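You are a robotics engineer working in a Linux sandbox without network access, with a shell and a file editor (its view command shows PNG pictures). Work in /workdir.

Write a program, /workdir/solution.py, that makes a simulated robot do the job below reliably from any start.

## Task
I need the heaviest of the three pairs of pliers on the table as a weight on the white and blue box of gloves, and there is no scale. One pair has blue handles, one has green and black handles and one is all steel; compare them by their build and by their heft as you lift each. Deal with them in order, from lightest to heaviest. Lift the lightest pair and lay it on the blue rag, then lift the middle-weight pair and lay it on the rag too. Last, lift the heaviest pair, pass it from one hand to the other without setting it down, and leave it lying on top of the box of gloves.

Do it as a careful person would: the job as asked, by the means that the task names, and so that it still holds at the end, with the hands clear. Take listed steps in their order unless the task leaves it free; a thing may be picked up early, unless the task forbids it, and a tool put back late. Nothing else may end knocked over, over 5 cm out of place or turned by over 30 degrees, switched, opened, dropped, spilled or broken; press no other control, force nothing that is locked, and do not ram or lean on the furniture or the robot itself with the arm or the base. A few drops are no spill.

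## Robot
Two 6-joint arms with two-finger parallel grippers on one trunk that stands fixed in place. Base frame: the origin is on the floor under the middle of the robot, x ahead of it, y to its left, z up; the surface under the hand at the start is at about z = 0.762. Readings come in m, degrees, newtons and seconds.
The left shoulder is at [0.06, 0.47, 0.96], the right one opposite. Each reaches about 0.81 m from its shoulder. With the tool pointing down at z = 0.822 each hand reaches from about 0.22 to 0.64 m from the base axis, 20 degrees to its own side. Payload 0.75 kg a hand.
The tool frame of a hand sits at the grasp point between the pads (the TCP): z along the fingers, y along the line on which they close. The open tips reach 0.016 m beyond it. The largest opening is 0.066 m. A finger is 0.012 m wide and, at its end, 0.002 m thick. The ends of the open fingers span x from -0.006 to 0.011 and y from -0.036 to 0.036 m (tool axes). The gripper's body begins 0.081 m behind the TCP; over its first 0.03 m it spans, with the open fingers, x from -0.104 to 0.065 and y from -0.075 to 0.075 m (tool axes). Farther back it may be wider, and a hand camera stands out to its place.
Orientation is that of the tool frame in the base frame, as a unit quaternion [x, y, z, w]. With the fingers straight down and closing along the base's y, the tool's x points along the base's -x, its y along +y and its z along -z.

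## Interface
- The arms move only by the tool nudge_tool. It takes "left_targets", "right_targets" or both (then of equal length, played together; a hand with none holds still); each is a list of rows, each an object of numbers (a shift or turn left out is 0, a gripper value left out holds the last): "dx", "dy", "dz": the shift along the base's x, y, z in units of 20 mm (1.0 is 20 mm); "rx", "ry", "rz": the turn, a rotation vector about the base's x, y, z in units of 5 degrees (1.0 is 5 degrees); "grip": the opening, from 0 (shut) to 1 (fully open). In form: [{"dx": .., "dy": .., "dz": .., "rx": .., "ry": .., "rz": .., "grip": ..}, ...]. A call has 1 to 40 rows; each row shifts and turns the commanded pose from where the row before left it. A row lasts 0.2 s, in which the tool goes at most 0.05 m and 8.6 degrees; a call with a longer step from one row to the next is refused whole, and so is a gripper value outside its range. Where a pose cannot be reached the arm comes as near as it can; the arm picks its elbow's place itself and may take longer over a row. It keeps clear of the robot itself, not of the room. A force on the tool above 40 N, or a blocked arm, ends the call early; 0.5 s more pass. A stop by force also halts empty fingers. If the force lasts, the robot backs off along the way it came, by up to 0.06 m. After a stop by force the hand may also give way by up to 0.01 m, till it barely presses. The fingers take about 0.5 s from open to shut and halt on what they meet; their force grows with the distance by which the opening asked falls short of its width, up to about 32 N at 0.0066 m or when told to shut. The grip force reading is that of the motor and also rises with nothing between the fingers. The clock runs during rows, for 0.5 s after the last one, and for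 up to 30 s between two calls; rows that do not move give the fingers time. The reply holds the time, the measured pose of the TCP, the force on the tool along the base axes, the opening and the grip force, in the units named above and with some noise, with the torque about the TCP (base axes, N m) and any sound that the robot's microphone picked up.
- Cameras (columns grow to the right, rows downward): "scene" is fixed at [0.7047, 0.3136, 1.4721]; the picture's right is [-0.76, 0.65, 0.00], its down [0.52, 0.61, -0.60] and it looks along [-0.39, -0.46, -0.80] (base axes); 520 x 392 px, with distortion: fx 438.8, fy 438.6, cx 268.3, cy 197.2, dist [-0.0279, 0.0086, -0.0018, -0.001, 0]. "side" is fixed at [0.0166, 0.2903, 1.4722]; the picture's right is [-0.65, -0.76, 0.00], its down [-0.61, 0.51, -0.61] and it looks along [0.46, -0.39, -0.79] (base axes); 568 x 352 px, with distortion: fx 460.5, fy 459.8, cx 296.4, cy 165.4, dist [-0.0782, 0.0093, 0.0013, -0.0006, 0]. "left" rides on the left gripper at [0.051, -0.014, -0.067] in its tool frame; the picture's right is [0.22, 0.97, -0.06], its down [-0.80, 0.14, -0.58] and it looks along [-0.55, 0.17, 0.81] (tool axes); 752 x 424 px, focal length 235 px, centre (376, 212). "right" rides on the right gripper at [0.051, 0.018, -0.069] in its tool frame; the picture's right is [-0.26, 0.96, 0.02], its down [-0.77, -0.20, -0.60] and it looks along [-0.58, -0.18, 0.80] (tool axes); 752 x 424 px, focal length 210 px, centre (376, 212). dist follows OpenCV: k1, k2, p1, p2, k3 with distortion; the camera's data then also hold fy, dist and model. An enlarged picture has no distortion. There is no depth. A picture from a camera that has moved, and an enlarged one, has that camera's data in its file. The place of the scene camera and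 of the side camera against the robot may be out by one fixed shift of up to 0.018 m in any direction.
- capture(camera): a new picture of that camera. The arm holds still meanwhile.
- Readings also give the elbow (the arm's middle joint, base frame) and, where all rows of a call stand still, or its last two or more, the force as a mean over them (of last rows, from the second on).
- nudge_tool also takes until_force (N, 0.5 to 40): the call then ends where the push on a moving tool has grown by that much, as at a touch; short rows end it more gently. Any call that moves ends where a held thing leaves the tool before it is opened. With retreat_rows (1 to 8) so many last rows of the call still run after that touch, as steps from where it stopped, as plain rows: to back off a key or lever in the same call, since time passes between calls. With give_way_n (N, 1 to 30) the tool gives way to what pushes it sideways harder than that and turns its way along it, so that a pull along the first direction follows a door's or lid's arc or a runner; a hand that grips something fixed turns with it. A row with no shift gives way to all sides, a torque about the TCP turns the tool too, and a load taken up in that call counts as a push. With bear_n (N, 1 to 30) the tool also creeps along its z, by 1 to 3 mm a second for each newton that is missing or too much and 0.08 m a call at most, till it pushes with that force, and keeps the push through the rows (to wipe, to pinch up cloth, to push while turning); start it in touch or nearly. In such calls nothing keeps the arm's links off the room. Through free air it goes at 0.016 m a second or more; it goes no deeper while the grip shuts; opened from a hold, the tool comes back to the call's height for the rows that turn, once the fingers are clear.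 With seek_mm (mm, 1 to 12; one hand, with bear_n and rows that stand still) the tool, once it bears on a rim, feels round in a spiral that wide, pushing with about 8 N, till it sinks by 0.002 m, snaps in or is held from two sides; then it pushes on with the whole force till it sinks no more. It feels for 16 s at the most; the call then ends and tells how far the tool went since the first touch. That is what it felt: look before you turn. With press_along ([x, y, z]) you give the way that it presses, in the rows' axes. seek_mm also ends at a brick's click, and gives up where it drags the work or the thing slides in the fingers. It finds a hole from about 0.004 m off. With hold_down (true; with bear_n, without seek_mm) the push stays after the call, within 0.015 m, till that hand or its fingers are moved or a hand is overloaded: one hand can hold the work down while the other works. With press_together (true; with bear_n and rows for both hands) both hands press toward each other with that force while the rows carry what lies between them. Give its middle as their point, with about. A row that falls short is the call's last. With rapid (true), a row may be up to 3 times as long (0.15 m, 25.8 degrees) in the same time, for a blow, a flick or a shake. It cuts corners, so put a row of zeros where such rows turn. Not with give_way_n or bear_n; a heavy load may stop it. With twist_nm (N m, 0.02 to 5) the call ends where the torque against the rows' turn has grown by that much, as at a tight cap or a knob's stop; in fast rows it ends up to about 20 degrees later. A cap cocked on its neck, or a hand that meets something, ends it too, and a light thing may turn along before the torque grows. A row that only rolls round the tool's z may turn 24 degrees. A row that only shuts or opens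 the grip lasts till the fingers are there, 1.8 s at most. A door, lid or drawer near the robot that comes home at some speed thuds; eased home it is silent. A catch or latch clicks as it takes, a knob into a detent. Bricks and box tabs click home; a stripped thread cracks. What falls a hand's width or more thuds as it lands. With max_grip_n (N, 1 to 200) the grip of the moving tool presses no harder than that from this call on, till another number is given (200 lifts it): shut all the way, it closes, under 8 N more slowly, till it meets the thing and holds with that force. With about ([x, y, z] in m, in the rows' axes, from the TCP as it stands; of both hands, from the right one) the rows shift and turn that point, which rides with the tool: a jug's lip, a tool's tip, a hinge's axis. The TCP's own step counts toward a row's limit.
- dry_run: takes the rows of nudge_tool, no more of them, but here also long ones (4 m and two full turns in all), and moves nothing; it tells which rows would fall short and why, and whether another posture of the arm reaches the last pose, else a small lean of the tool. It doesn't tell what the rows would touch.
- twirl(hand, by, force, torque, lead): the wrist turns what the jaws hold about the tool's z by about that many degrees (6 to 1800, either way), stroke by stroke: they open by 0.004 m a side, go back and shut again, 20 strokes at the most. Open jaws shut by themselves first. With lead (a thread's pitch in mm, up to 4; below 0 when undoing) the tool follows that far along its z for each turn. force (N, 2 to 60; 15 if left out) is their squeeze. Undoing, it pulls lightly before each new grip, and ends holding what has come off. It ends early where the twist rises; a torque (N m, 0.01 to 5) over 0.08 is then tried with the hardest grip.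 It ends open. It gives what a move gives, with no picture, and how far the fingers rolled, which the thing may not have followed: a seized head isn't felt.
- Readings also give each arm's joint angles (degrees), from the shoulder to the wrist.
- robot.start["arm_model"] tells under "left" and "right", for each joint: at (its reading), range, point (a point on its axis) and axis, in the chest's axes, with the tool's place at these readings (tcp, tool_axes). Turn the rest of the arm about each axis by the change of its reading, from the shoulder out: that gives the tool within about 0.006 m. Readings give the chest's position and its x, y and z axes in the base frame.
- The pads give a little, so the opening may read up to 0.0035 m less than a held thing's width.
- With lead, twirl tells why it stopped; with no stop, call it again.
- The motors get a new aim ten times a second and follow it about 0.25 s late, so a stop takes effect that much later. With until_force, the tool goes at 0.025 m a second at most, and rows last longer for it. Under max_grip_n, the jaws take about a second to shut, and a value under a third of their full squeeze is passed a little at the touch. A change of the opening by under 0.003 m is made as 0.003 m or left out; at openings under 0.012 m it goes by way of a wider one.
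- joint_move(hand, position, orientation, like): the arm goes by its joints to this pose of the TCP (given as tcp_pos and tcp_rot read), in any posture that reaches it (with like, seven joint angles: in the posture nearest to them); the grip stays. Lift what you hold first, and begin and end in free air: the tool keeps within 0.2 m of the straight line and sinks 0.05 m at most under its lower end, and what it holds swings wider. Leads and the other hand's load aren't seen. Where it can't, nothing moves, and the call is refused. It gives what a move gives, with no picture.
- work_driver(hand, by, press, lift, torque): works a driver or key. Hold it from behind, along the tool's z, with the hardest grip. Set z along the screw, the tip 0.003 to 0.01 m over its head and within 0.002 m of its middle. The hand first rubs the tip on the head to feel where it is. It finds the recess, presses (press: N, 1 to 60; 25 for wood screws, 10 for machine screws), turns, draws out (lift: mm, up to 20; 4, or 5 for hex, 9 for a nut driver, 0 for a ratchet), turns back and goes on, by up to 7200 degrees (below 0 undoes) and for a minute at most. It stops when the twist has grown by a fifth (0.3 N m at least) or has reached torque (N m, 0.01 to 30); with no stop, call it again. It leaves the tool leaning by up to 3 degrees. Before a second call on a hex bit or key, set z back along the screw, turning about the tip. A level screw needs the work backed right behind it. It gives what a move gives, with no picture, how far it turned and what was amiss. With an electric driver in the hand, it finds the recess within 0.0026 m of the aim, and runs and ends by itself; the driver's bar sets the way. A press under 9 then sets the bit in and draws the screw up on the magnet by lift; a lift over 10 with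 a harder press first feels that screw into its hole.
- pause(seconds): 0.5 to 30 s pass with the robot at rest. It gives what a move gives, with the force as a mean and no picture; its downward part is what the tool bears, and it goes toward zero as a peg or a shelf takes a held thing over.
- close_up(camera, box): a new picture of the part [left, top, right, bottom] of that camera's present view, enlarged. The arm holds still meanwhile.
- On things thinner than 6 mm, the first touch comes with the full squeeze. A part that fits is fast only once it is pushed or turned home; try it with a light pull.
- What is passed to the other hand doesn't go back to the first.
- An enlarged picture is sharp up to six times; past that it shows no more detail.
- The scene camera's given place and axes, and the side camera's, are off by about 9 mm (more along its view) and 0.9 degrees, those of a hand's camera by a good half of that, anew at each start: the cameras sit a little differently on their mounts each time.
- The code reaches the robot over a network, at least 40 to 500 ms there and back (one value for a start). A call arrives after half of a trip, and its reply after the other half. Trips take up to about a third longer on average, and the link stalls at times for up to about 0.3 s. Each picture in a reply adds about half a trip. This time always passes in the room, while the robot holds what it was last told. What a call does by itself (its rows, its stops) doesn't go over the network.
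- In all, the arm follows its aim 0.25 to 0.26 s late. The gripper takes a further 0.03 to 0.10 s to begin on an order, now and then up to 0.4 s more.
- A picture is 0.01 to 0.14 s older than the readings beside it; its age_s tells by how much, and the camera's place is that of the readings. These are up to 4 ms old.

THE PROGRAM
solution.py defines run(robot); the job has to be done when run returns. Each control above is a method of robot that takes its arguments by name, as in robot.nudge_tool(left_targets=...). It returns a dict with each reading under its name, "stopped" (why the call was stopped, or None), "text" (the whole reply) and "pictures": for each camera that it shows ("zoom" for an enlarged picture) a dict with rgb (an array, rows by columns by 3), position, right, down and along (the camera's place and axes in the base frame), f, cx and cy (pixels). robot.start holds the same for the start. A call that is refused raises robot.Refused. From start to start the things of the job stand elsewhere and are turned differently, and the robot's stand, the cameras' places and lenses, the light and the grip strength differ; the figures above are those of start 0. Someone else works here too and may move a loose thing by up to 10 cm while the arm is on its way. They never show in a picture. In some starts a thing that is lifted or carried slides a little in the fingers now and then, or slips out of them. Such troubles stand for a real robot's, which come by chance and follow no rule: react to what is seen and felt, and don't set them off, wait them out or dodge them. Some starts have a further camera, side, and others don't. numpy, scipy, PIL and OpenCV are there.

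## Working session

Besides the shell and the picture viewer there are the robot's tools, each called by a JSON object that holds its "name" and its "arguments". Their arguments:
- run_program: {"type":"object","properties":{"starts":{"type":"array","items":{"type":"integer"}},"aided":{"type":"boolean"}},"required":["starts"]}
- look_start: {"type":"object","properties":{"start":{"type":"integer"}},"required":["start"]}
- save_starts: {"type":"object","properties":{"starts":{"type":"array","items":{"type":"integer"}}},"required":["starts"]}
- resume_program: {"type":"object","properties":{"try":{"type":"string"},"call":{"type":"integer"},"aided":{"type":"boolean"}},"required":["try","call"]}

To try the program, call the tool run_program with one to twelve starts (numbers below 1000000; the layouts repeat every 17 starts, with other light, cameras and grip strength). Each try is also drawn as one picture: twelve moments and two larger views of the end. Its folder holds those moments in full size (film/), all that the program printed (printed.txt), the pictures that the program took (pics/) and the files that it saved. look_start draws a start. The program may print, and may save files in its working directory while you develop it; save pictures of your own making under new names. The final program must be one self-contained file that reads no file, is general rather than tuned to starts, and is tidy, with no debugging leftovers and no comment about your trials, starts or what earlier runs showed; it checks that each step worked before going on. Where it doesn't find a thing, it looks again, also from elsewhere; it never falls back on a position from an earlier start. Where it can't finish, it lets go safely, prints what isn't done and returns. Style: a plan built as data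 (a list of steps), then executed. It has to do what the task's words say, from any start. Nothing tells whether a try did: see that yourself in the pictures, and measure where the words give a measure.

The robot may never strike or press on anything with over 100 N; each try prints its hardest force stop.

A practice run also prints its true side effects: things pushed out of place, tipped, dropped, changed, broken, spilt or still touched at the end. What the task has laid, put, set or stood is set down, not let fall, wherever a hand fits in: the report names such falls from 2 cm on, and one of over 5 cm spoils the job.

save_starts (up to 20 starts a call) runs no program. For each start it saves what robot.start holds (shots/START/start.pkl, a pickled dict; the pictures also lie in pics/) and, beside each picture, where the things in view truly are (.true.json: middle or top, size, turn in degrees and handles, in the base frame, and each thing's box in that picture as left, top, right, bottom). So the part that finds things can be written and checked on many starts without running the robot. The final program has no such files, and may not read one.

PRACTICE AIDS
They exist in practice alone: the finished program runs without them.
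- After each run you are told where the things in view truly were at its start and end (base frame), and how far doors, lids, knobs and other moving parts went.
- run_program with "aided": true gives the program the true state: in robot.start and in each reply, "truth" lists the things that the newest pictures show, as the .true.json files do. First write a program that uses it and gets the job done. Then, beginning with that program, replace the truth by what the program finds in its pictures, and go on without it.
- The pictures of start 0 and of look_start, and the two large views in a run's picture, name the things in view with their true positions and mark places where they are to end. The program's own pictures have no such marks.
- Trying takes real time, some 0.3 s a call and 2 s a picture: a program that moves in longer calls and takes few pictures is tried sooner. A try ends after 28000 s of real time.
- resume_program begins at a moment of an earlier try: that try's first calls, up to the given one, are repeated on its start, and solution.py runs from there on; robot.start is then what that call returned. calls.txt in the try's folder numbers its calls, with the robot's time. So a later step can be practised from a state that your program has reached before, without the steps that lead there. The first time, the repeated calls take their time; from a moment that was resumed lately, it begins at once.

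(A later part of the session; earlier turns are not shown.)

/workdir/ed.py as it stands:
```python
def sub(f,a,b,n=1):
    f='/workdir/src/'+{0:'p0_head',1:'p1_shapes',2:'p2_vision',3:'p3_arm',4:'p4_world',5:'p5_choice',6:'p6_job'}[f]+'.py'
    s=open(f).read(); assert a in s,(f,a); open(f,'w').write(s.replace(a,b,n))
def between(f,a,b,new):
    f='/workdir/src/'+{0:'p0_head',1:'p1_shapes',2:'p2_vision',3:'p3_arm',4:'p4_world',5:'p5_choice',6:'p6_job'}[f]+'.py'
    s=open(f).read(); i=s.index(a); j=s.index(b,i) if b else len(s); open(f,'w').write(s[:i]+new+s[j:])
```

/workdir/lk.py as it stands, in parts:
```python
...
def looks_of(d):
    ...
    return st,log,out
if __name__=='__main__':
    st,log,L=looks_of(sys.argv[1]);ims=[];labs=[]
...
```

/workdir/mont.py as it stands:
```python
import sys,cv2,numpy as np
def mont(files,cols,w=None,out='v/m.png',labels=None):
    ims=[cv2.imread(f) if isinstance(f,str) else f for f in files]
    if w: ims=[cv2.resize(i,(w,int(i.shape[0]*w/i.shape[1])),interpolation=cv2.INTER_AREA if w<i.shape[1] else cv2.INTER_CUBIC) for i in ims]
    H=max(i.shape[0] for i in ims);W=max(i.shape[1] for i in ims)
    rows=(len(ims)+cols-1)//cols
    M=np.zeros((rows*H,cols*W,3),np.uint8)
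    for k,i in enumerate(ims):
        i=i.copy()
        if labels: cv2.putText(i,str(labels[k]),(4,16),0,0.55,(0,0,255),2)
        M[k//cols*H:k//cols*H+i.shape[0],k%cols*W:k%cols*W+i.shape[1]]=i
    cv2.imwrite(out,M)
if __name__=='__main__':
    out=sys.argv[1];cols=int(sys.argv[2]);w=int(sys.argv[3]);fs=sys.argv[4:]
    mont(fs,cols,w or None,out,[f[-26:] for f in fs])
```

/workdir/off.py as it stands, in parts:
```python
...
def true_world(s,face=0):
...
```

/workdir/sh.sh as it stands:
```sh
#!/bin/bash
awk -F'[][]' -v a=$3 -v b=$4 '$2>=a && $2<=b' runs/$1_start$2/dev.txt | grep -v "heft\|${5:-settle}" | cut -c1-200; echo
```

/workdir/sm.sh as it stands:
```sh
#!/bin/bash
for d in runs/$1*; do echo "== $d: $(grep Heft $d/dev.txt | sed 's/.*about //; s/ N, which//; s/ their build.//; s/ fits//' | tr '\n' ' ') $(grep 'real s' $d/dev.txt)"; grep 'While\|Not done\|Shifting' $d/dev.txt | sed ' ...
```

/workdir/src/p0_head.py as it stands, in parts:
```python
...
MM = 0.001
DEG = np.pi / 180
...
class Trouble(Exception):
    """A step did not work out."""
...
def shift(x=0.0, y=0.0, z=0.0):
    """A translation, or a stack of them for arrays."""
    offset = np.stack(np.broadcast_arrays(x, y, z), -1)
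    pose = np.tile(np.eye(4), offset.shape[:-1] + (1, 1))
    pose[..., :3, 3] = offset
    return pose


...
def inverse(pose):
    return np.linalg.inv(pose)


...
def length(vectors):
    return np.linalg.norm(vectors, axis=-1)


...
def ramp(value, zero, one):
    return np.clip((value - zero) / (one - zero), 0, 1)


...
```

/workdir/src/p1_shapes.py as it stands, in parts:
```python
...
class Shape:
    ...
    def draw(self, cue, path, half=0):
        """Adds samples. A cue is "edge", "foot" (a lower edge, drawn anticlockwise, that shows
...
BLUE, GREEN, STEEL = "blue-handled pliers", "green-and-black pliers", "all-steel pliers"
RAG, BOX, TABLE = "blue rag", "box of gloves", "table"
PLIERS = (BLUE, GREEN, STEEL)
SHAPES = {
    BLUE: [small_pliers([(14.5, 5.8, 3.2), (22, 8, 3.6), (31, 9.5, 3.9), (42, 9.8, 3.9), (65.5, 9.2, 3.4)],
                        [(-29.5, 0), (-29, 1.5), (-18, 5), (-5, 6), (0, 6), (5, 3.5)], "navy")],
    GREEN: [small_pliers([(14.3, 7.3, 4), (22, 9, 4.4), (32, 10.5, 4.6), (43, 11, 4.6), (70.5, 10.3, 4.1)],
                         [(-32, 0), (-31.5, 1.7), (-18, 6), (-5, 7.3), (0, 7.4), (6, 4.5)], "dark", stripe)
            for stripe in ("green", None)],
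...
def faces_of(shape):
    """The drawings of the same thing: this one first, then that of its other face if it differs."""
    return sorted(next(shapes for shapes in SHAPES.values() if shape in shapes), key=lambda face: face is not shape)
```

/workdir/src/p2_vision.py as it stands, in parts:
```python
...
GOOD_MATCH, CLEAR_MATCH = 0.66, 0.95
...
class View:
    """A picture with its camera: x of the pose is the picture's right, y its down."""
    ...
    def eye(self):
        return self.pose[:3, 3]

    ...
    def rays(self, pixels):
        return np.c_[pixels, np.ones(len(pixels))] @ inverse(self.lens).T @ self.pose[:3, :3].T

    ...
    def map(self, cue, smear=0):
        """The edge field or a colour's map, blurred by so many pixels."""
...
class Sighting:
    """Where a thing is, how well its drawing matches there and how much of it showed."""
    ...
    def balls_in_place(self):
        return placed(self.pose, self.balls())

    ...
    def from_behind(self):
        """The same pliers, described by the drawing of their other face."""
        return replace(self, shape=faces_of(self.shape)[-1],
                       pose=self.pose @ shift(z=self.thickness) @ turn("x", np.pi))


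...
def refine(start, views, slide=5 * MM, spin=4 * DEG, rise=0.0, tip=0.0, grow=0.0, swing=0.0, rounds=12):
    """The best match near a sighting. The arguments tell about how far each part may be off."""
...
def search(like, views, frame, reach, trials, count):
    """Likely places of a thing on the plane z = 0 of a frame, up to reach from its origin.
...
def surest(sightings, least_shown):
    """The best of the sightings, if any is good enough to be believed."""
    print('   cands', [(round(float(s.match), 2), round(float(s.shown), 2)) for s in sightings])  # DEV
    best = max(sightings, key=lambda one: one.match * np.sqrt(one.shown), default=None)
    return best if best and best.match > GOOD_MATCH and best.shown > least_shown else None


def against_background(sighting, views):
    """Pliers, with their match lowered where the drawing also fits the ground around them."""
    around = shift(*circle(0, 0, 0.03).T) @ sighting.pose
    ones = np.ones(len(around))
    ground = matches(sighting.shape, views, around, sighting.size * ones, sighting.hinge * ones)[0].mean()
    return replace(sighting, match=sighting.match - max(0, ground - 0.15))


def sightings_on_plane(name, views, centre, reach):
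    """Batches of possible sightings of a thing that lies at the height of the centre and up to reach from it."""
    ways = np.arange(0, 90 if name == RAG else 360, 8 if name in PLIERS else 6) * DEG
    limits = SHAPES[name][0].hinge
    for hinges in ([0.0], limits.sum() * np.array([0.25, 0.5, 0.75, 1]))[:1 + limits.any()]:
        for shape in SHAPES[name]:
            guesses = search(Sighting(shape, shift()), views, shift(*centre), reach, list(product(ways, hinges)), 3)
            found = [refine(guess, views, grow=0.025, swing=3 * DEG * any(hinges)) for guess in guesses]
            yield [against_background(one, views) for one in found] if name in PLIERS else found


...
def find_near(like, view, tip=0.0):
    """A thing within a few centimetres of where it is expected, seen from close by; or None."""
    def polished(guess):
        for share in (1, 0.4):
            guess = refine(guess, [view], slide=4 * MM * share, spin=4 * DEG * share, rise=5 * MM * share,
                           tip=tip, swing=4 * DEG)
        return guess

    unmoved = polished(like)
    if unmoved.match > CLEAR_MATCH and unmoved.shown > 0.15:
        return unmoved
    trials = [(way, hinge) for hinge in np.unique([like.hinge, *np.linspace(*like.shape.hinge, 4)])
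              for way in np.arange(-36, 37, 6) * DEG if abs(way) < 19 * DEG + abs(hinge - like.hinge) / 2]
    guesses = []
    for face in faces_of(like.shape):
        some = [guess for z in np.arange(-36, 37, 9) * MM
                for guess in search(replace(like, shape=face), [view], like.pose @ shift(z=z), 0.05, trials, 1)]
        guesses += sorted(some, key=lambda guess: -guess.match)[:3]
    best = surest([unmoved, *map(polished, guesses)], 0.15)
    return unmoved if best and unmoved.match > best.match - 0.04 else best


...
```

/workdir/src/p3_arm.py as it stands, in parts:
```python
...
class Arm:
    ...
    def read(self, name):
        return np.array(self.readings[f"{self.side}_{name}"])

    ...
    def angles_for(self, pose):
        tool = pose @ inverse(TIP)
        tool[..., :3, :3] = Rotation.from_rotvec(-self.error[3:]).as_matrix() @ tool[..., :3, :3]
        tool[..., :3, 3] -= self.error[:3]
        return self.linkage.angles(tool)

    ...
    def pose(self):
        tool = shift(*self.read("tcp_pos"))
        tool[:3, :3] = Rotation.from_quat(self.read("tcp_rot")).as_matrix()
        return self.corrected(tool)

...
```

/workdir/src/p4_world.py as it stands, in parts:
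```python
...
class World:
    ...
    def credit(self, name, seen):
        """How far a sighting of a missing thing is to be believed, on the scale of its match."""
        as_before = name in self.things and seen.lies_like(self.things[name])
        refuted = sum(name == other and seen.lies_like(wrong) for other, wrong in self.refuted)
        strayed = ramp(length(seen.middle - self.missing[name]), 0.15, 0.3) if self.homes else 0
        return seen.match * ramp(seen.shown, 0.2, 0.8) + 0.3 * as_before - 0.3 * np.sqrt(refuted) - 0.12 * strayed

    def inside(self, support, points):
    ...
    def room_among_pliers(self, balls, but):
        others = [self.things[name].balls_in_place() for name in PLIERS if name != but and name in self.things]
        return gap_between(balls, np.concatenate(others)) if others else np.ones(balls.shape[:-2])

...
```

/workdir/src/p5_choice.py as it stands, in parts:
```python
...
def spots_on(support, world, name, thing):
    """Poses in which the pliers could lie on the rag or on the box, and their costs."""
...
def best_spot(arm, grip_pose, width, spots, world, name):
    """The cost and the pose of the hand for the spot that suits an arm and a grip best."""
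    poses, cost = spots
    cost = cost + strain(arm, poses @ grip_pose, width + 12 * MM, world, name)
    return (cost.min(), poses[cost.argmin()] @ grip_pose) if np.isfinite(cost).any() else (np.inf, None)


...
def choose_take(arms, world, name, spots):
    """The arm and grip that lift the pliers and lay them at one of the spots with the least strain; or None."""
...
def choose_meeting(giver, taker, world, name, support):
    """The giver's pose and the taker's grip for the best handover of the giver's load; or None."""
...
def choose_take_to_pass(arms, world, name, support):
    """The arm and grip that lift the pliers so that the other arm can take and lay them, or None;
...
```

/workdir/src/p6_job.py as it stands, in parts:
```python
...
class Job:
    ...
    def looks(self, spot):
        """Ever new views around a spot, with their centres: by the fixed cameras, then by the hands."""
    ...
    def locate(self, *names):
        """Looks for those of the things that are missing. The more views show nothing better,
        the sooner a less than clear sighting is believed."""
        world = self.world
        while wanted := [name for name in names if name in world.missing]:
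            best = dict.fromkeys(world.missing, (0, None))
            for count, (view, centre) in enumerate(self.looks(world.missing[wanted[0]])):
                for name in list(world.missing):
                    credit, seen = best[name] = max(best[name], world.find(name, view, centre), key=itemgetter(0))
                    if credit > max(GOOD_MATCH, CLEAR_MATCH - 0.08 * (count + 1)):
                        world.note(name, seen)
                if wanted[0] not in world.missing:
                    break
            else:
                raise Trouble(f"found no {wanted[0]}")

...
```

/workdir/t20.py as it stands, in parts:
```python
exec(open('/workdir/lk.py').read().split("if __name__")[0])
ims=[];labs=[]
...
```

View /workdir/v/m.png

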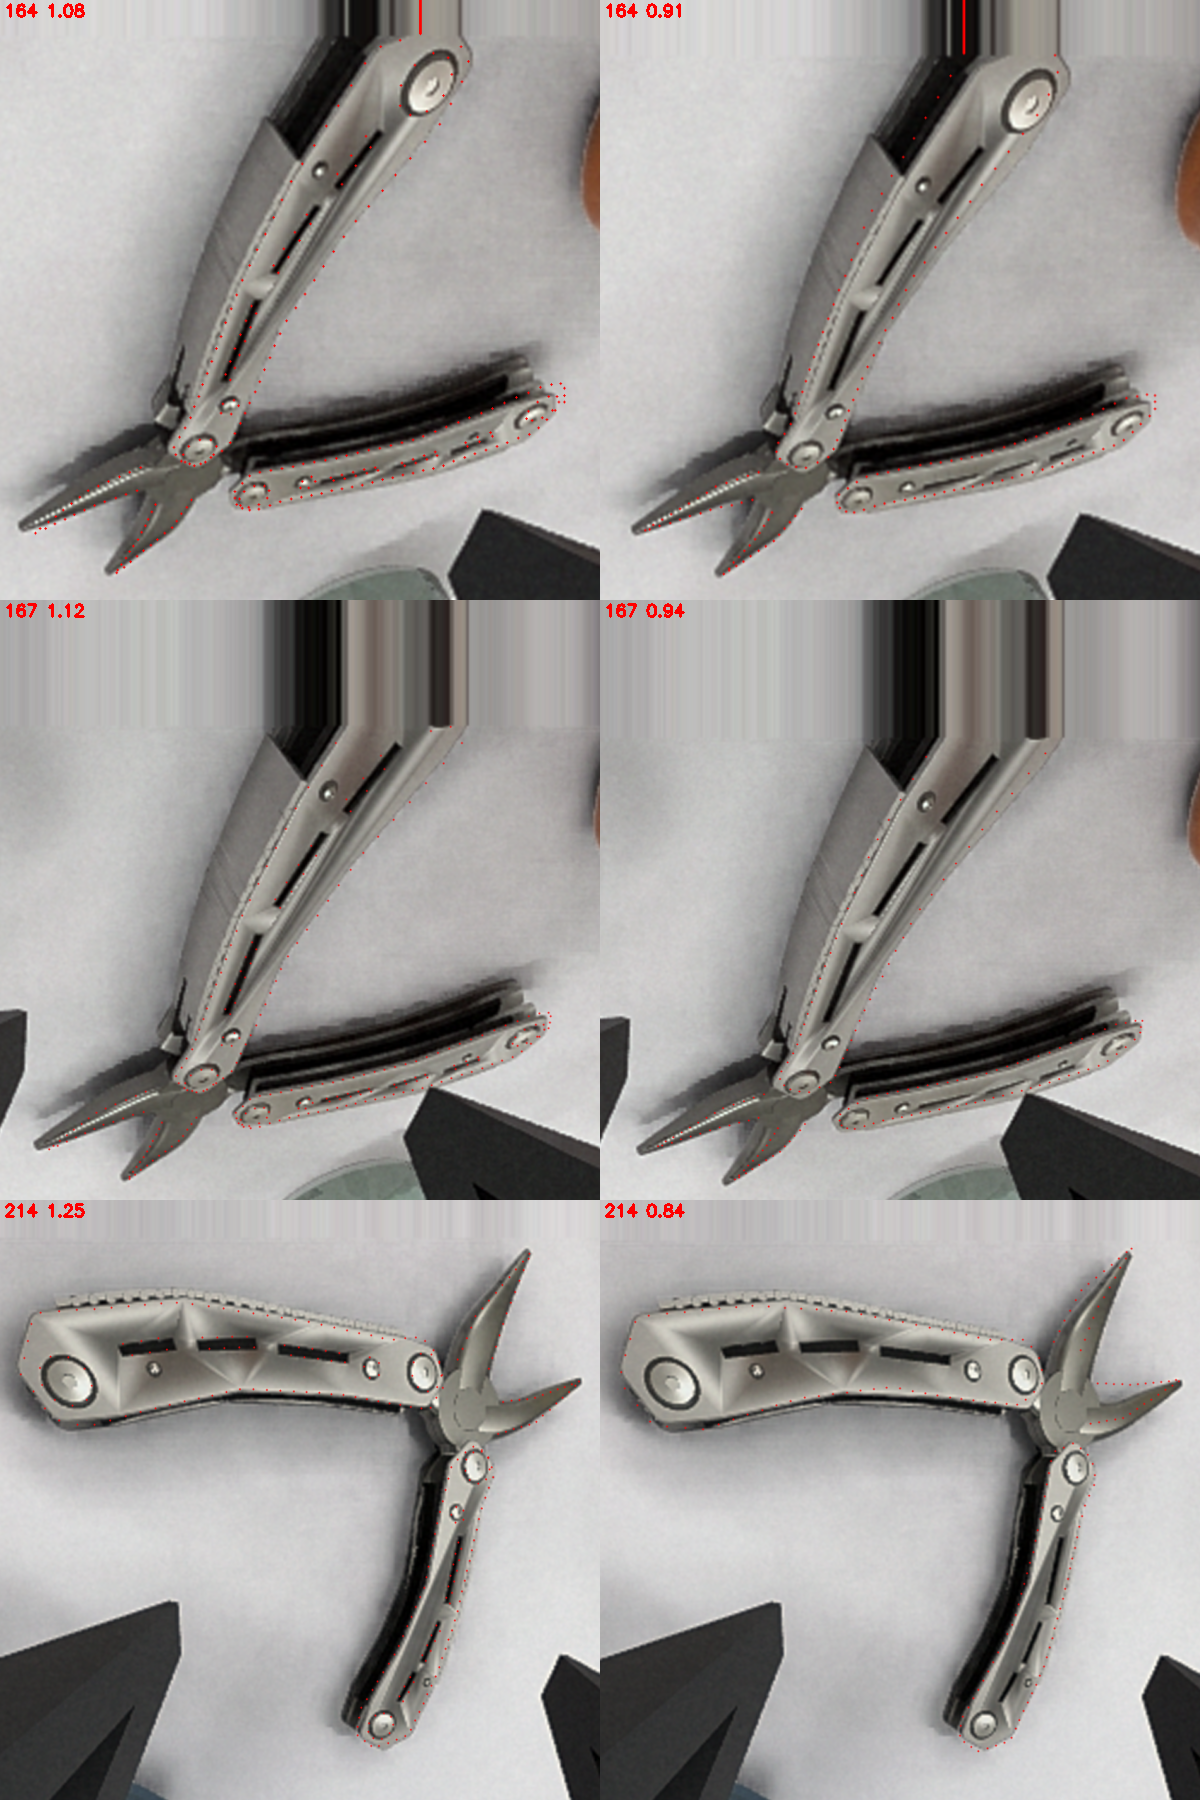

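```bash
cd /workdir && nproc && cat > t21.py <<'E'
import os
os.environ['OMP_NUM_THREADS']='1';os.environ['OPENBLAS_NUM_THREADS']='1'
exec(open('/workdir/lk.py').read().split("if __name__")[0])
cv2.setNumThreads(1)
def one(d):
    st,log,L=looks_of(d);out=[]
    for i,v,like,seen,hand,n in L:
        if n!=STEEL or hand is not None or not seen: continue
        tip=4*DEG*(abs(seen.pose[2,2]-1)>1e-4)
        g=replace(seen,shape=faces_of(seen.shape)[1])
        for share in (1,.4):
            g=refine(g,[v],slide=4*MM*share,spin=4*DEG*share,rise=5*MM*share,swing=4*DEG,tip=tip)
        out.append('%d:f%d %.2f/%.2f%s'%(i+1,SHAPES[STEEL].index(seen.shape),seen.match,g.match,' !!' if g.match>seen.match-.05 else ''))
    return d[5:]+'  '+'  '.join(out)
from multiprocessing import Pool
with Pool(4) as p:
    for r in p.imap(one,sorted(glob.glob('runs/01[123]*'))): print(r)
E
python3 t21.py
```

```text
2
011_start19  
011_start20  
011_start21  
011_start23  
011_start24  
011_start27  
012_start34  
012_start35  
012_start39  
012_start42  
012_start43  
012_start45  
012_start46  
012_start47  
012_start48  
012_start49  
012_start50  
013_start1001  152:f0 1.18/0.92  154:f0 1.09/0.78  183:f1 0.80/0.68  185:f1 0.89/0.67  222:f1 1.00/0.74
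013_start20003  164:f0 1.15/0.89  166:f0 1.20/0.91  197:f1 0.87/0.66  199:f1 0.83/0.59  233:f1 0.88/0.59
013_start300007  153:f0 1.10/0.85  155:f0 1.16/0.84  188:f1 0.90/0.70  190:f1 0.90/0.66  227:f1 0.78/0.58
013_start53  151:f0 1.11/0.88  153:f0 1.20/0.84  188:f1 0.83/0.67  190:f1 0.82/0.62  228:f1 0.93/0.71
013_start54  156:f0 1.09/0.83  159:f0 1.02/0.77  190:f1 0.97/0.77  192:f1 0.74/0.61  232:f1 0.77/0.60
013_start55  161:f0 1.15/0.84  163:f0 1.22/0.89  197:f1 0.92/0.70  199:f1 0.85/0.65  235:f1 0.91/0.72
013_start57  163:f0 1.08/0.75  165:f0 1.15/0.79  194:f1 0.90/0.72  196:f1 0.93/0.71  240:f1 0.88/0.69
013_start58  165:f1 0.91/1.08 !!  168:f1 0.94/1.12 !!  239:f1 0.89/0.99 !!  246:f0 1.11/0.87  252:f0 1.18/0.92  255:f0 1.16/0.81  282:f1 1.02/0.81  300:f1 0.95/0.81  304:f1 0.75/0.58  346:f1 0.96/0.73
013_start61  161:f0 1.08/0.91  164:f0 0.98/0.92  210:f0 0.93/0.78  220:f0 0.93/0.75  226:f0 1.10/0.82  228:f0 1.17/0.82  254:f1 0.96/0.68  256:f1 0.94/0.65  289:f1 0.93/0.72
013_start63  159:f0 1.24/0.90  162:f0 1.21/0.83  193:f1 0.91/0.70  195:f1 0.77/0.56  231:f1 0.81/0.63
013_start654321  164:f0 1.17/0.84  167:f0 1.16/0.85  200:f1 0.84/0.68  202:f1 0.78/0.61  240:f1 0.75/0.65
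013_start67  151:f0 1.02/0.75  154:f0 1.11/0.78  187:f1 0.84/0.68  189:f1 0.75/0.53  222:f1 0.78/0.60
```

```bash
cd /workdir && ./sh.sh 012 46 0 300 'settle|cands' | grep -E 'steel|error|feel|While|calib' | cut -c1-190 | head -60; grep -h 'note all-steel' runs/01[23]*/dev.txt | awk '{print $(NF-6)}' | tr '\n' ' '
```

```text
[12] calibrated left [ 0.      0.      0.      0.4452  4.6476 -0.3497] 0.7416070668648878
[24] calibrated right [ 10.6027  12.9541 -24.9047   3.5309   1.3729  -0.5198] 0.7416070668648878
[32]    find all-steel pliers 0.61 [0.5702 0.0667 0.7495]
[33]    find all-steel pliers 0.57 [ 0.4926 -0.144   0.7493]
[34]    find all-steel pliers 0.63 [0.5709 0.0671 0.7496]
[35]    find all-steel pliers 0.58 [ 0.4929 -0.1443  0.7493]
[39]    find all-steel pliers 0.88 [0.5994 0.0685 0.7492]
[39]    note all-steel pliers [0.6327 0.0632 0.7416] 163 size 0.948 hinge 0 m 0.88 sh 1.00
[39] From lightest to heaviest by build: blue-handled pliers, green-and-black pliers, all-steel pliers
[55]    error left [ 16.3004   8.4825 -20.0896]
[66]    feel [12.6  9.7  7.4  6.   1.5 -0.5 -1.3 -2.6 -2.7 -2.7] [-0.   2.3  2.7  0.1  0.3  0. ] [-3.4  2.8  7.1]
[85]    error left [  9.5483   5.9481 -13.0705]
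[90] While trying to lay the lightest pliers on the rag: the pliers slipped out of the left hand.
[95]    find all-steel pliers 1.12 [0.6112 0.0786 0.7492]
[95]    note all-steel pliers [0.6445 0.0734 0.7416] 163 size 0.948 hinge 0 m 0.82 sh 0.97
[104]    error left [  0.521   19.0547 -17.5619]
[114]    feel [13.   9.6  5.7  3.2  1.3 -1.  -1.2 -1.4 -1.5] [-1.2  1.   1.5 -0.1  0.3 -0. ] [-12.5  15.5  10.8]
[135]    error left [10.4928 14.8416 -7.6734]
[142]    feel [13.3 11.9  7.6  4.6  3.6  3.2  3.1] [-1.7  1.1 -3.1  0.2  0.3 -0. ] [-7.6  8.4 13.4]
[148]    error left [11.3584  7.9235 -7.6019]
[159]    error left [ 11.2386  15.6494 -19.6348]
[170]    feel [12.9  9.3  1.4  3.4  1.1  0.6 -2.7 -2.8 -2.8 -2.7] [-0.   0.8  2.7  0.2  0.3  0. ] [-8.2 11.5  8.6]
[190]    error left [22.8219 -0.2526 -9.5247]
[199]    feel [13.1 12.5  8.5  5.9  3.1  1.3  0.7  0.2  0.3] [-1.3  1.4 -0.3  0.2  0.5 -0.4] [ 1.4 -1.2 12.5]
[205]    error left [26.1894 -1.6992 -2.3146]
[205]    take all-steel pliers 4.88 ('left', 'at 21,21 lean -22 cant 18 half 1 spare 24 camx -0.7')
[215]    look ('all-steel pliers', 1) (array([-9.2,  6.9, 22.1,  0. ,  0. , -7. ]), 'hinge 0 m 1.25 sh 1.00')
[217]    look ('all-steel pliers', 0) (array([-1.7, -2. ,  0.4,  0. ,  0. ,  0.5]), 'hinge 0 m 1.15 sh 0.99')
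[217]    note all-steel pliers [0.6492 0.0531 0.7416] 157 size 0.948 hinge 0 m 1.15 sh 0.99
[217]    error left [ 26.1894  -1.6992 -24.8697]
[217] While trying to lift the heaviest pliers: the all-steel pliers no longer lay in the same place.
[221]    take all-steel pliers 4.94 ('left', 'at 25,25 lean -22 cant 18 half 1 spare 24 camx -0.7')
[229]    look ('all-steel pliers', 0) (array([ 1.1,  2.5,  1.1,  0. ,  0. , -0.4]), 'hinge 0 m 1.18 sh 0.99')
[232]    look ('all-steel pliers', 0) (array([-1.7, -1.8, -2.1,  0. ,  0. ,  0.9]), 'hinge 0 m 1.16 sh 0.97')
[232]    note all-steel pliers [0.6494 0.0534 0.7416] 157 size 0.948 hinge 0 m 1.16 sh 0.97
[232]    error left [ 25.9051  -0.8358 -23.9175]
[247]    feel [18.8 16.5 14.8 12.4  7.1  3.2  0.5 -2.1 -1.9 -4.9 -4.7 -4.8 -4.8] [-0.9  1.7  4.8  0.1  0.2 -0.2] [ 14.9 -18.1   6.7]
[256] Heft of the all-steel pliers: about 4.2 N, which fits their build.
[257]    look ('all-steel pliers', 0) (array([ 0.9, -2.1,  2.8, -0.4, -1.8,  4.2]), 'hinge -0 m 1.11 sh 0.76')
[262]    look ('all-steel pliers', 0) (array([ 0.5, -2. ,  4.1, -0.3, -1.6,  2.7]), 'hinge 0 m 1.03 sh 0.75')
[267]    look ('all-steel pliers', 1) (array([10.1, -8.1, -8.8,  2.3, 11.1, -0.4]), 'hinge -1 m 1.06 sh 1.00')
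[269]    look ('all-steel pliers', 1) (array([ 1.3, -5.1, -1.8,  0.2, -2.1,  0.6]), 'hinge 0 m 0.90 sh 1.00')
[276]    look ('all-steel pliers', 1) (array([-1.5, -1.2, -0.3,  1.1,  2.1,  0.9]), 'hinge 0 m 0.74 sh 0.87')
[283]    look ('all-steel pliers', 1) (array([-1.5, -1.3, -1.1,  2. ,  2.1,  1.2]), 'hinge 0 m 0.80 sh 0.87')
[288]    error right [  0.8515  -3.0423 -11.295 ]
[294]    feel [14.4 11.6  7.8  7.6  7.5  7.4] [-0.   0.6 -7.4 -0.1 -0.1 -0.1] [-9.1 -9.3 12.5]
[295]    note all-steel pliers [ 0.4087 -0.1974  0.8153] -18 size 0.948 hinge 0 m 0.90 sh 1.00
[300]    error right [  6.5184  -5.3078 -10.2031]
[300]    look ('all-steel pliers', 1) (array([ 4.4, -1.6,  6.2,  0. ,  0. ,  1.4]), 'hinge 0 m 0.86 sh 1.00')
[300]    note all-steel pliers [ 0.4122 -0.2011  0.8215] -17 size 0.948 hinge 0 m 0.86 sh 1.00
[300]    rests all-steel pliers 0.06130884369424805 0.019320334209440015
0.994 0.994 0.994 0.994 0.994 0.988 0.988 0.988 0.988 0.988 1.013 1.013 1.013 1.013 1.011 0.981 0.981 0.981 0.981 0.981 1.002 1.002 1.002 1.002 1.002 1.006 1.006 1.006 1.006 1.006 0.948 0.948 0.948 0.948 0.948 0.948 0.948 0.984 0.984 0.984 0.984 0.984 0.987 0.987 0.987 0.987 0.987 0.978 0.978 0.978 0.978 0.978 1.020 1.020 1.020 1.020 1.020 0.991 0.991 0.991 0.991 0.991 0.987 0.987 0.987 0.987 0.987 0.965 0.965 0.965 0.965 0.965 1.004 1.004 1.004 1.004 1.004 0.991 0.991 0.991 0.991 0.991 0.970 0.970 0.970 0.970 0.970 0.989 0.989 0.989 0.989 0.989 0.953 0.953 0.953 0.953 0.953 0.953 0.953 0.953 0.953 0.989 0.989 0.989 0.989 0.989 0.989 0.989 0.989 0.989 1.022 1.022 1.022 1.022 1.022 0.979 0.979 0.979 0.979 0.979 0.995 0.995 0.995 0.995 0.995 
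```

```bash
cd /workdir && python3 - <<'E'
from ed import *
sub(2,'''def against_background(sighting, views):''','''def either_face(guess, improve):
    """The improved guess, or the same with the thing's other face up if that matches better."""
    seen = improve(guess)
    others = [improve(replace(seen, shape=face)) for face in faces_of(seen.shape)[1:] if seen.match > GOOD_MATCH]
    return max([seen, *others], key=lambda one: one.match)


def against_background(sighting, views):''')
sub(2,'''        for shape in SHAPES[name]:
            guesses = search(Sighting(shape, shift()), views, shift(*centre), reach, list(product(ways, hinges)), 3)
            found = [refine(guess, views, grow=0.025, swing=3 * DEG * any(hinges)) for guess in guesses]
''','''        improve = partial(refine, views=views, grow=0.025, swing=3 * DEG * any(hinges))
        for shape in SHAPES[name]:
            guesses = search(Sighting(shape, shift()), views, shift(*centre), reach, list(product(ways, hinges)), 3)
            found = [either_face(guess, improve) for guess in guesses]
''')
sub(2,'unmoved = polished(like)','unmoved = either_face(like, polished)')
sub(2,'best = surest([unmoved, *map(polished, guesses)], 0.15)','best = surest([unmoved, *(either_face(guess, polished) for guess in guesses)], 0.15)')
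E
cat > t22.py <<'E'
exec(open('/workdir/lk.py').read().split("if __name__")[0])
st,log=pickle.load(open('runs/013_start58/log.pkl','rb'))
ims=[];labs=[]
for i in (32,33,34,35,36):
    p=list(log[i][2]['pictures'].values())[0];v=View(p)
    r=v.rays(np.array([v.clear.shape[::-1]])/2)[0];c=v.eye+r*(0.763-v.eye[2])/r[2]
    t=time.time()
    S=sum(sightings_on_plane(STEEL,[v],c,0.25),[]);S.sort(key=lambda s:-s.match*ramp(s.shown,.2,.8))
    print(i,log[i][1],[(round(s.match,2),round(s.shown,2),SHAPES[STEEL].index(s.shape),round(s.hinge/DEG)) for s in S[:4]],time.time()-t)
    ims.append(cv2.resize(draw(v,S[:1],2),(600,500)));labs.append('%d %.2f'%(i,S[0].match))
mont(ims,3,600,'v/m.png',labs)
E
python3 t22.py
```

```text
32 {'camera': 'scene', 'box': [173, 175, 342, 288]} [(np.float64(0.57), np.float64(1.0), 0, -42), (np.float64(0.53), np.float64(1.0), 0, -40), (np.float64(0.5), np.float64(1.0), 1, -42), (np.float64(0.46), np.float64(1.0), 0, 0)] 3.0760602951049805
33 {'camera': 'scene', 'box': [173, 175, 342, 288]} [(np.float64(0.57), np.float64(1.0), 0, -42), (np.float64(0.52), np.float64(1.0), 0, -42), (np.float64(0.51), np.float64(1.0), 0, -42), (np.float64(0.46), np.float64(1.0), 0, 0)] 3.252260208129883
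34 {'camera': 'side', 'box': [161, 167, 348, 319]} [(np.float64(0.56), np.float64(1.0), 1, -42), (np.float64(0.55), np.float64(1.0), 0, -38), (np.float64(0.51), np.float64(1.0), 0, 0), (np.float64(0.49), np.float64(1.0), 0, -42)] 3.302769660949707
35 {'camera': 'scene', 'box': [173, 175, 342, 288]} [(np.float64(0.57), np.float64(1.0), 0, -42), (np.float64(0.52), np.float64(1.0), 0, -42), (np.float64(0.5), np.float64(1.0), 1, -42), (np.float64(0.47), np.float64(1.0), 0, 0)] 3.261023759841919
36 {'camera': 'side', 'box': [161, 167, 348, 319]} [(np.float64(0.63), np.float64(1.0), 0, -36), (np.float64(0.57), np.float64(1.0), 1, -42), (np.float64(0.53), np.float64(1.0), 0, 0), (np.float64(0.48), np.float64(1.0), 0, -42)] 3.3638317584991455
```

View /workdir/v/m.png

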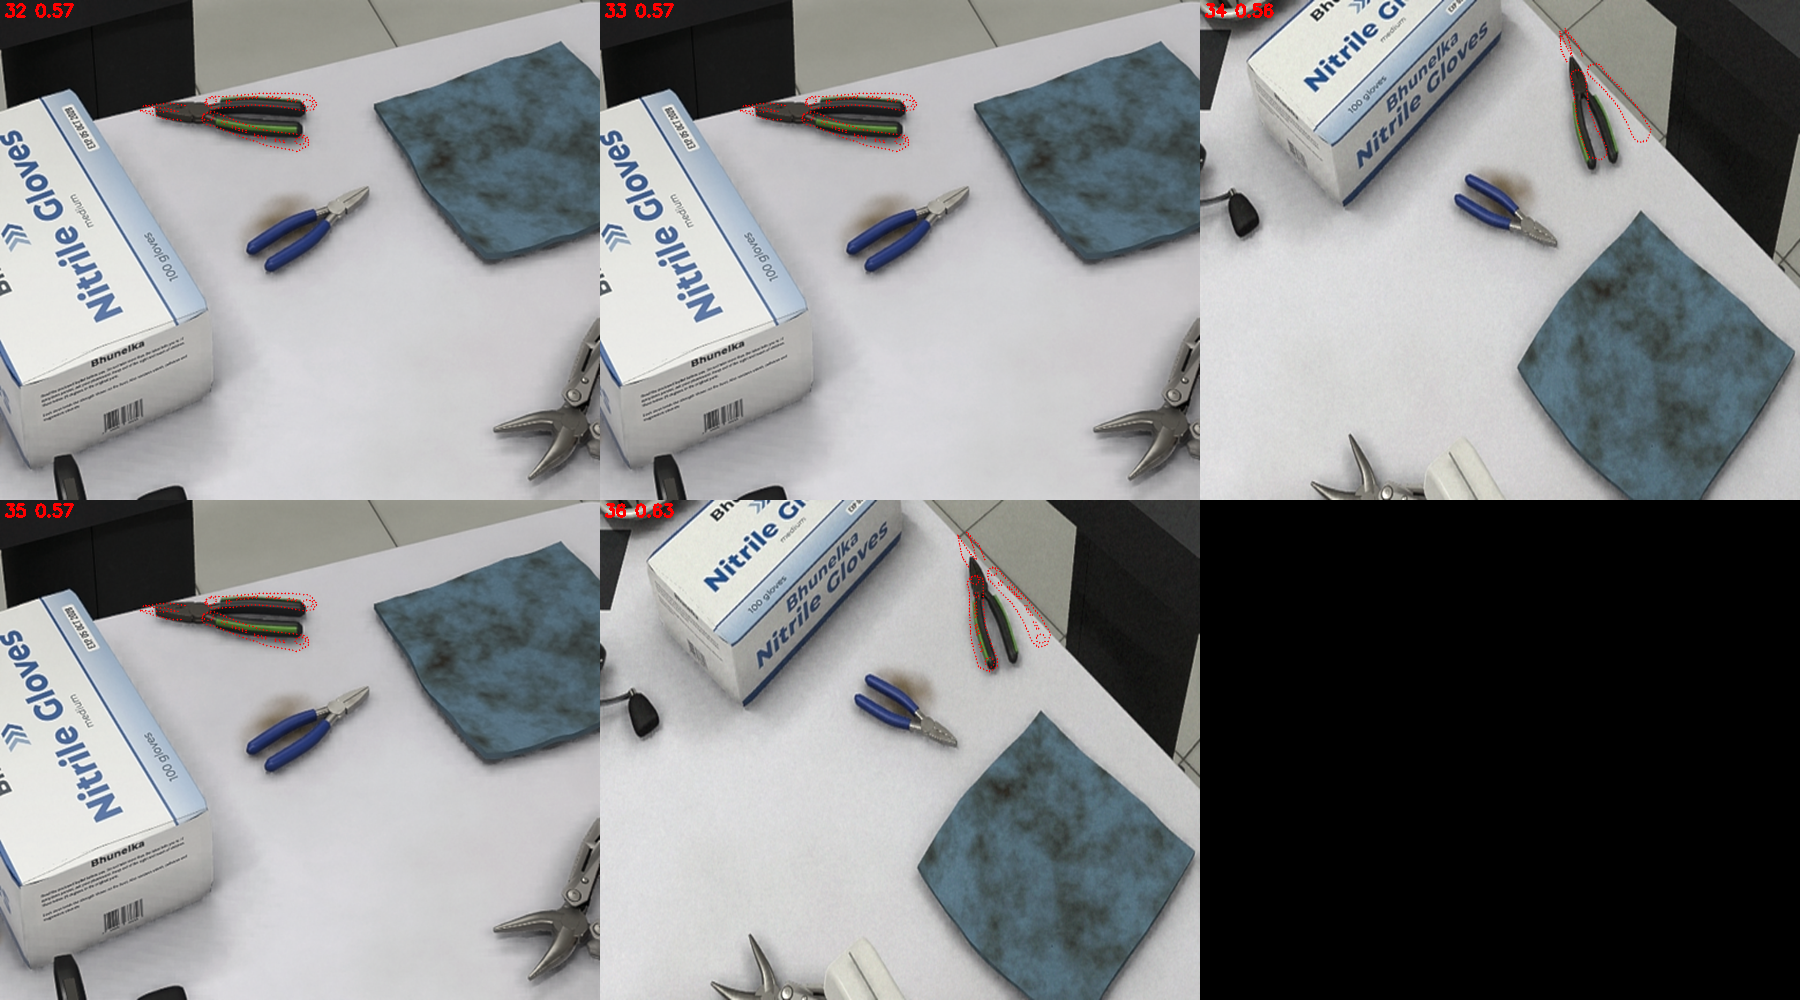

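```bash
cd /workdir && ./sm.sh 013; ./sh.sh 013 58 255 350 'cands' | cut -c1-180; cat t7.py
```

```text
== runs/013_start1001: 0.3 1.4 3.9  [227] real s 584 cpu 49
== runs/013_start20003: -1.4 1.2 5.0  [238] real s 666 cpu 46
== runs/013_start300007: 1.7 1.9 3.0  [232] real s 593 cpu 50
== runs/013_start53: 1.8 0.6 3.6  [233] real s 675 cpu 52
== runs/013_start54: 0.9 1.2 3.8  [237] real s 762 cpu 50
== runs/013_start55: 0.4 1.1 3.1  [240] real s 709 cpu 48
== runs/013_start57: 1.7 1.8 3.5  [245] real s 730 cpu 45
== runs/013_start58: 1.9 1.6 2.8  [351] real s 998 cpu 141
[239] pass the heaviest pliers to the other hand: the hands could not meet with this grip.
[246] pass the heaviest pliers to the other hand: the all-steel pliers did not show in the expected place.
[286] pass the heaviest pliers to the other hand: the right arm stopped in row 1 (right hand): the force on the tool passed its limit at 40 N (the readings are from after
[316] lay the heaviest pliers on the box of gloves: the right arm stopped in row 4 (right hand): the force on the tool passed its limit at 40 N (the readings are from aft
[320] lay the heaviest pliers on the box of gloves: the right arm stopped in row 5 (right hand): the force on the tool passed its limit at 40 N (the readings are from aft
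== runs/013_start61: -0.1 0.4 4.6  [294] real s 767 cpu 76
[152] Shifting the all-steel pliers on the table, to where the next hand can reach them.
[220] lift the heaviest pliers: the all-steel pliers lay just beyond the reach of the left hand.
== runs/013_start63: 0.5 3.9 3.9  [236] real s 647 cpu 56
== runs/013_start654321: 1.7 1.3 3.8  [246] real s 626 cpu 50
== runs/013_start67: 0.2 1.8 2.8  [227] real s 725 cpu 55
[255]    look ('all-steel pliers', 0) (array([-0.8,  0.3, -2.9,  0. ,  0. , -0.7]), 'hinge 0 m 1.16 sh 0.98')
[255]    note all-steel pliers [0.513  0.0288 0.7691] 110 size 0.953 hinge 0 m 1.16 sh 0.98
[255]    error left [-8.7293  9.0955  1.2621]
[257]    settle left 1 [ 0.7  0.1 -0.3  0.   0.1 -0. ]
[267]    feel [19.5 17.  16.  11.8  8.6  1.7  2.2 -1.6 -3.3 -3.2 -3.3] [-0.4  1.   3.3  0.   0.2  0.3] [-15.1  14.   12.8]
[269]    clasp 0.0145 0.0129 33.4
[271]    settle left 1 [-2.2  0.1 -2.1  0.1 -0.  -0.1]
[272]    settle left 1 [-2.   1.1  0.4  0.   0.  -0.2]
[273]    look ('all-steel pliers', 0) (array([ 0. , -1.9,  1.1, -9. ,  7.4, -0.1]), 'hinge 0 m 1.16 sh 0.60')
[273]    meeting 1.96 (array([0.4455, 0.0392, 0.9518]), array([ 0.2996, -0.9319,  0.2047]), 'at 27,26 lean 0 cant 0 half 1 spare 20 camx 0.8')
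[277]    settle left 1 [ 0.  -0.5  0.2 -0.1 -0.2 -0.1]
[278]    look ('all-steel pliers', 0) (array([ 0.1,  0.3,  0.4,  0.3, -0.8,  0.1]), 'hinge 0 m 1.01 sh 0.61')
[281]    settle right 0 [-1.  -0.4  3.   0.6 -0.1  0.1]
[282]    look ('all-steel pliers', 1) (array([ -3.1, -32.6,  14.3,   9. ,   6.9,   4. ]), 'hinge -2 m 1.02 sh 0.74')
[284]    settle right 0 [-1.  -0.5 -0.6  0.  -0.  -0.1]
[286] While trying to pass the heaviest pliers to the other hand: the right arm stopped in row 1 (right hand): the force on the tool passed its limit at 40 N (the readings are from
[289]    settle right 1 [-2.3  1.9  3.8  0.1 -0.4  0. ]
[290]    look ('all-steel pliers', 0) (array([ 0.2,  0.3,  0.7,  0.4, -0.9,  0.2]), 'hinge 0 m 0.98 sh 0.61')
[290]    meeting 1.96 (array([0.4455, 0.0392, 0.9518]), array([ 0.2996, -0.9319,  0.2047]), 'at 27,26 lean 0 cant 0 half 1 spare 20 camx 0.8')
[294]    settle right 0 [ 0.6 -1.7 -4.2 -0.3 -0.  -0.3]
[295]    settle left 0 [ 1.  -0.2  1.  -0.  -0.  -0. ]
[296]    look ('all-steel pliers', 0) (array([ 0.1,  0.4,  0.6, -0. , -1. ,  0.4]), 'hinge 0 m 1.00 sh 0.61')
[299]    settle right 0 [-1.1  0.6  3.   0.4 -0.   0.1]
[300]    look ('all-steel pliers', 1) (array([ -0.5, -30.7,  17.2,   7.2,   6.9,   4.4]), 'hinge -4 m 0.95 sh 0.75')
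[302]    settle right 0 [-0.4 -0.4  0.3 -0.3  0.1 -0.2]
[303]    settle right 1 [ 0.9  0.5 -0.6  0.1  0.4 -0.3]
[304]    look ('all-steel pliers', 1) (array([ 0.8, -1.5, -0.4,  2.2, -0.6, -0.1]), 'hinge -3 m 0.75 sh 0.77')
[306]    settle right 1 [-0.8  0.6  0.2  0.3  0.3 -0. ]
[307]    settle right 1 [ 1.1 -0.9 -0.3 -0.   0.  -0.2]
[308]    clasp 0.0158 0.0143 33.1
[310]    settle left 1 [-0.4  2.  -0.6 -0.  -0.5  0.1]
[310] Done: pass the heaviest pliers to the other hand.
[311]    look ('all-steel pliers', 1) (array([-0.2, -0.8, -0.6,  0.8,  1.3,  2.6]), 'hinge 0 m 0.84 sh 0.50')
[315]    settle left 0 [-0.3  1.2 -0.7  0.1 -0.   0.1]
[316] While trying to lay the heaviest pliers on the box of gloves: the right arm stopped in row 4 (right hand): the force on the tool passed its limit at 40 N (the readings are fr
[319]    look ('all-steel pliers', 1) (array([-0.3, -0.6,  1.3,  3.3, -0.7,  2.9]), 'hinge -0 m 0.88 sh 0.50')
[320] While trying to lay the heaviest pliers on the box of gloves: the right arm stopped in row 5 (right hand): the force on the tool passed its limit at 40 N (the readings are fr
[323]    look ('all-steel pliers', 1) (array([ 0.7,  0.3, -0.7,  1.3, -0.4,  1.8]), 'hinge 0 m 0.85 sh 0.50')
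[325]    settle right 0 [-0.8 -2.2 -4.9 -0.9 -1.3 -1.4]
[326]    look ('all-steel pliers', 1) (array([-0.3, -1.4, -1.2,  1. ,  0.5,  4.4]), 'hinge 0 m 0.91 sh 0.51')
[327]    settle right 0 [-0.8  0.3 -0.  -0.2  0.2 -0.2]
[328]    look ('box of gloves', 0) (array([-1.2, -2. , -6.9,  0. ,  0. , -0.6]), 'hinge 0 m 1.30 sh 0.46')
[330]    settle right 2 [2.1 0.7 0.2 0.1 0.2 0.2]
[331]    look ('box of gloves', 0) (array([-0.3,  0.8, -0.4,  0. ,  0. ,  0.1]), 'hinge 0 m 1.29 sh 0.39')
[331]    note box of gloves [ 0.422  -0.1477  0.7629] -174 size 0.992 hinge 0 m 1.29 sh 0.39
[331]    error right [ 4.3682 -0.4132 -2.1176]
[332]    settle right 1 [-0.4 -0.7 -2.  -0.1 -0.   0.3]
[340]    feel [16.  13.3 10.5  5.4  4.8  3.   2.1  2.   1.7] [-1.  -1.  -1.7 -0.4  0.3  0. ] [ 2.5  2.3 17.4]
[341]    note all-steel pliers [ 0.4529 -0.1332  0.8266] -162 size 0.953 hinge 0 m 0.75 sh 0.77
[344]    settle right 2 [ 1.1 -0.5  3.6  0.5 -0.4 -0. ]
[346]    look ('box of gloves', 0) (array([ 4.8, -0.1,  2. ,  0. ,  0. ,  0.1]), 'hinge 0 m 0.97 sh 0.79')
[346]    note box of gloves [ 0.422  -0.1477  0.7629] -174 size 0.992 hinge 0 m 0.97 sh 0.79
[346]    error right [ 9.1176 -0.0681 -4.1198]
[346]    look ('all-steel pliers', 1) (array([-4.5, -0.4,  4.7,  0. ,  0. ,  6.3]), 'hinge 0 m 0.96 sh 0.93')
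[346]    note all-steel pliers [ 0.4552 -0.1282  0.8313] -156 size 0.953 hinge 0 m 0.96 sh 0.93
[346]    rests all-steel pliers 0.05934543902542063 0.010504837040675286
[346] Done: lay the heaviest pliers on the box of gloves.
[349]    settle right 0 [ 0.5  0.3 -0.1 -0.3  0.2 -0.2]
[350]    find blue-handled pliers 1.27 [0.3973 0.2258 0.7641]
[350]    note blue-handled pliers [0.3753 0.2298 0.7602] -10 size 1.010 hinge 1 m 0.97 sh 1.00
[350]    find green-and-black pliers 1.28 [0.3922 0.162  0.7673]
[350]    note green-and-black pliers [0.4196 0.1634 0.7626] -177 size 1.018 hinge 0 m 0.98 sh 1.00
[350]    find all-steel pliers 0.3 [ 0.4264 -0.1461  0.8389]
[350]    find blue rag 1.3 [0.4065 0.1928 0.768 ]
[350]    note blue rag [0.4065 0.1928 0.7629] 4 size 1.007 hinge 0 m 1.00 sh 1.00
[350]    find box of gloves 0.51 [0.2988 0.1411 0.8351]

exec(open('off.py').read())
_p=print
for s in range(17):
    w,arms,T=true_world(s);t=time.time();o=[]
    print=lambda *a,**k:o.append(' '.join(map(str,a[1:])))
    for n in (BLUE,GREEN):
        sp=spots_on(RAG,w.things[n],w,n);a,g=choose_take(arms,w,n,sp);c,h=best_spot(a,g.pose,g.width,sp,w,n)
        w.things[n].pose=h@inverse(g.pose)
    t1=time.time();b,gv=choose_take_to_pass(arms,w,STEEL,BOX);m=''
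    if b:
        tk=arms[1-arms.index(b[0])];b[0].load=replace(w.things[STEEL],pose=inverse(b[1].pose));b[0].hold=b[1]
        choose_meeting(b[0],tk,w,STEEL,BOX)
    _p(s,o[2][17:],o[3:],'%.1f %.1f'%(t1-t,time.time()-t1))
```

```bash
cd /workdir && python3 - <<'E'
from ed import *
sub(4,'''        return seen.match * ramp(seen.shown, 0.2, 0.8) + 0.3 * as_before - 0.3 * np.sqrt(refuted) - 0.12 * strayed
''','''        taken = name in PLIERS and self.room_among_pliers(seen.balls_in_place(), name) < -4 * MM
        return (seen.match * ramp(seen.shown, 0.2, 0.8) + 0.3 * as_before
                - 0.3 * np.sqrt(refuted) - 0.12 * strayed - 0.12 * taken)
''')
sub(6,'''            best = dict.fromkeys(world.missing, (0, None))
            for count, (view, centre) in enumerate(self.looks(world.missing[wanted[0]])):
''','''            spot, best = world.missing[wanted[0]], dict.fromkeys(world.missing, (0, None))
            wanted = {name for name in wanted if length(world.missing[name] - spot) < 0.08}
            for count, (view, centre) in enumerate(self.looks(spot)):
''')
sub(6,'''                if wanted[0] not in world.missing:
                    break
            else:
                raise Trouble(f"found no {wanted[0]}")''','''                wanted &= world.missing.keys()
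                if not wanted:
                    break
            else:
                raise Trouble("found no " + " and no ".join(wanted))''')
E
cat > t7.py <<'E'
exec(open('off.py').read())
_p=print
for s in range(17):
    w,arms,T=true_world(s);t=time.time();o=[]
    print=lambda *a,**k:o.append(' '.join(map(str,a[1:])))
    el=lambda a,p:round(a.angles_for(p)[2]/DEG)
    E=[]
    for n in (BLUE,GREEN):
        sp=spots_on(RAG,w,n,w.things[n]);a,g=choose_take(arms,w,n,sp);c,h=best_spot(a,g.pose,g.width,sp,w,n)
        E+=[el(a,w.things[n].pose@g.entry),el(a,h)]
        w.things[n].pose=h@inverse(g.pose)
    t1=time.time();b,gv=choose_take_to_pass(arms,w,STEEL,BOX);m=''
    if b:
        E+=['|',el(b[0],w.things[STEEL].pose@b[1].entry)]
        tk=arms[1-arms.index(b[0])];b[0].load=replace(w.things[STEEL],pose=inverse(b[1].pose));b[0].hold=b[1]
        pose,g=choose_meeting(b[0],tk,w,STEEL,BOX)
        E+=['meet',el(b[0],pose),el(tk,pose@b[0].load.from_behind().pose@g.pose),'box']
        th=b[0].load.from_behind();E+=[el(tk,best_spot(tk,g.pose,g.width,spots_on(BOX,w,STEEL,th),w,STEEL)[1])]
    _p(s,*E,o[2][17:22],o[3][:42] if b else '','%.1f %.1f'%(t1-t,time.time()-t1))
E
python3 t7.py
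```

```text
0 51 74 63 95 | 68 meet 86 74 box 70 2.56  1.48 (array([0.45, 0.04, 0.91]), array([ 0 0.8 14.6
1 45 96 60 84 | 39 meet 81 90 box 78 3.54  1.77 (array([ 0.39, -0.01,  1.  ]), array( 0.7 11.6
2 58 99 80 92 | 53 meet 96 62 box 61 3.17  2.56 (array([0.39, 0.04, 1.03]), array([-0 0.7 14.4
3 45 87 64 93 | 48 meet 84 59 box 80 3.45  1.62 (array([ 0.47, -0.  ,  0.93]), array( 0.6 14.8
4 59 90 75 103 | 60 meet 91 69 box 72 3.3 ( 2.43 (array([0.37, 0.  , 1.  ]), array([-0 0.7 16.4
5 74 115 90 103 | 80 meet 116 68 box 68 2.23  1.81 (array([0.36, 0.08, 0.94]), array([ 0 0.7 17.5
6 56 73 58 73 | 54 meet 62 88 box 51 2.59  1.85 (array([ 0.44, -0.  ,  0.95]), array( 0.6 8.8
7 58 101 73 90 | 32 meet 101 65 box 60 7.4 ( 1.39 (array([0.44, 0.04, 0.96]), array([ 0 0.6 14.8
8 58 104 77 95 | 39 meet 105 50 box 87 4.37  1.39 (array([0.42, 0.07, 0.97]), array([ 0 0.6 17.4
9 66 86 68 97 | 56 meet 104 62 box 71 2.89  1.64 (array([0.43, 0.05, 0.95]), array([ 0 0.6 13.3
10 87 71 98 69 inf N  0.6 6.9
11 50 68 46 85 | 46 meet 81 76 box 97 3.04  1.59 (array([0.45, 0.01, 0.93]), array([ 0 0.7 16.4
12 35 95 37 86 | 34 meet 88 48 box 101 5.91  1.55 (array([0.48, 0.03, 0.96]), array([ 0 0.6 16.1
13 90 103 92 96 | 65 meet 110 71 box 44 5.0 ( 4.25 (array([0.29, 0.11, 0.97]), array([-0 0.6 8.8
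14 55 92 62 90 | 46 meet 89 85 box 79 3.79  2.41 (array([0.45, 0.02, 1.  ]), array([ 0 0.6 16.5
15 53 101 78 95 | 58 meet 101 71 box 82 3.03  1.75 (array([0.41, 0.02, 0.93]), array([ 0 0.7 16.5
16 96 105 89 114 | 53 meet 117 87 box 57 2.88  2.4 (array([0.34, 0.07, 0.96]), array([ 0. 0.6 15.7
```

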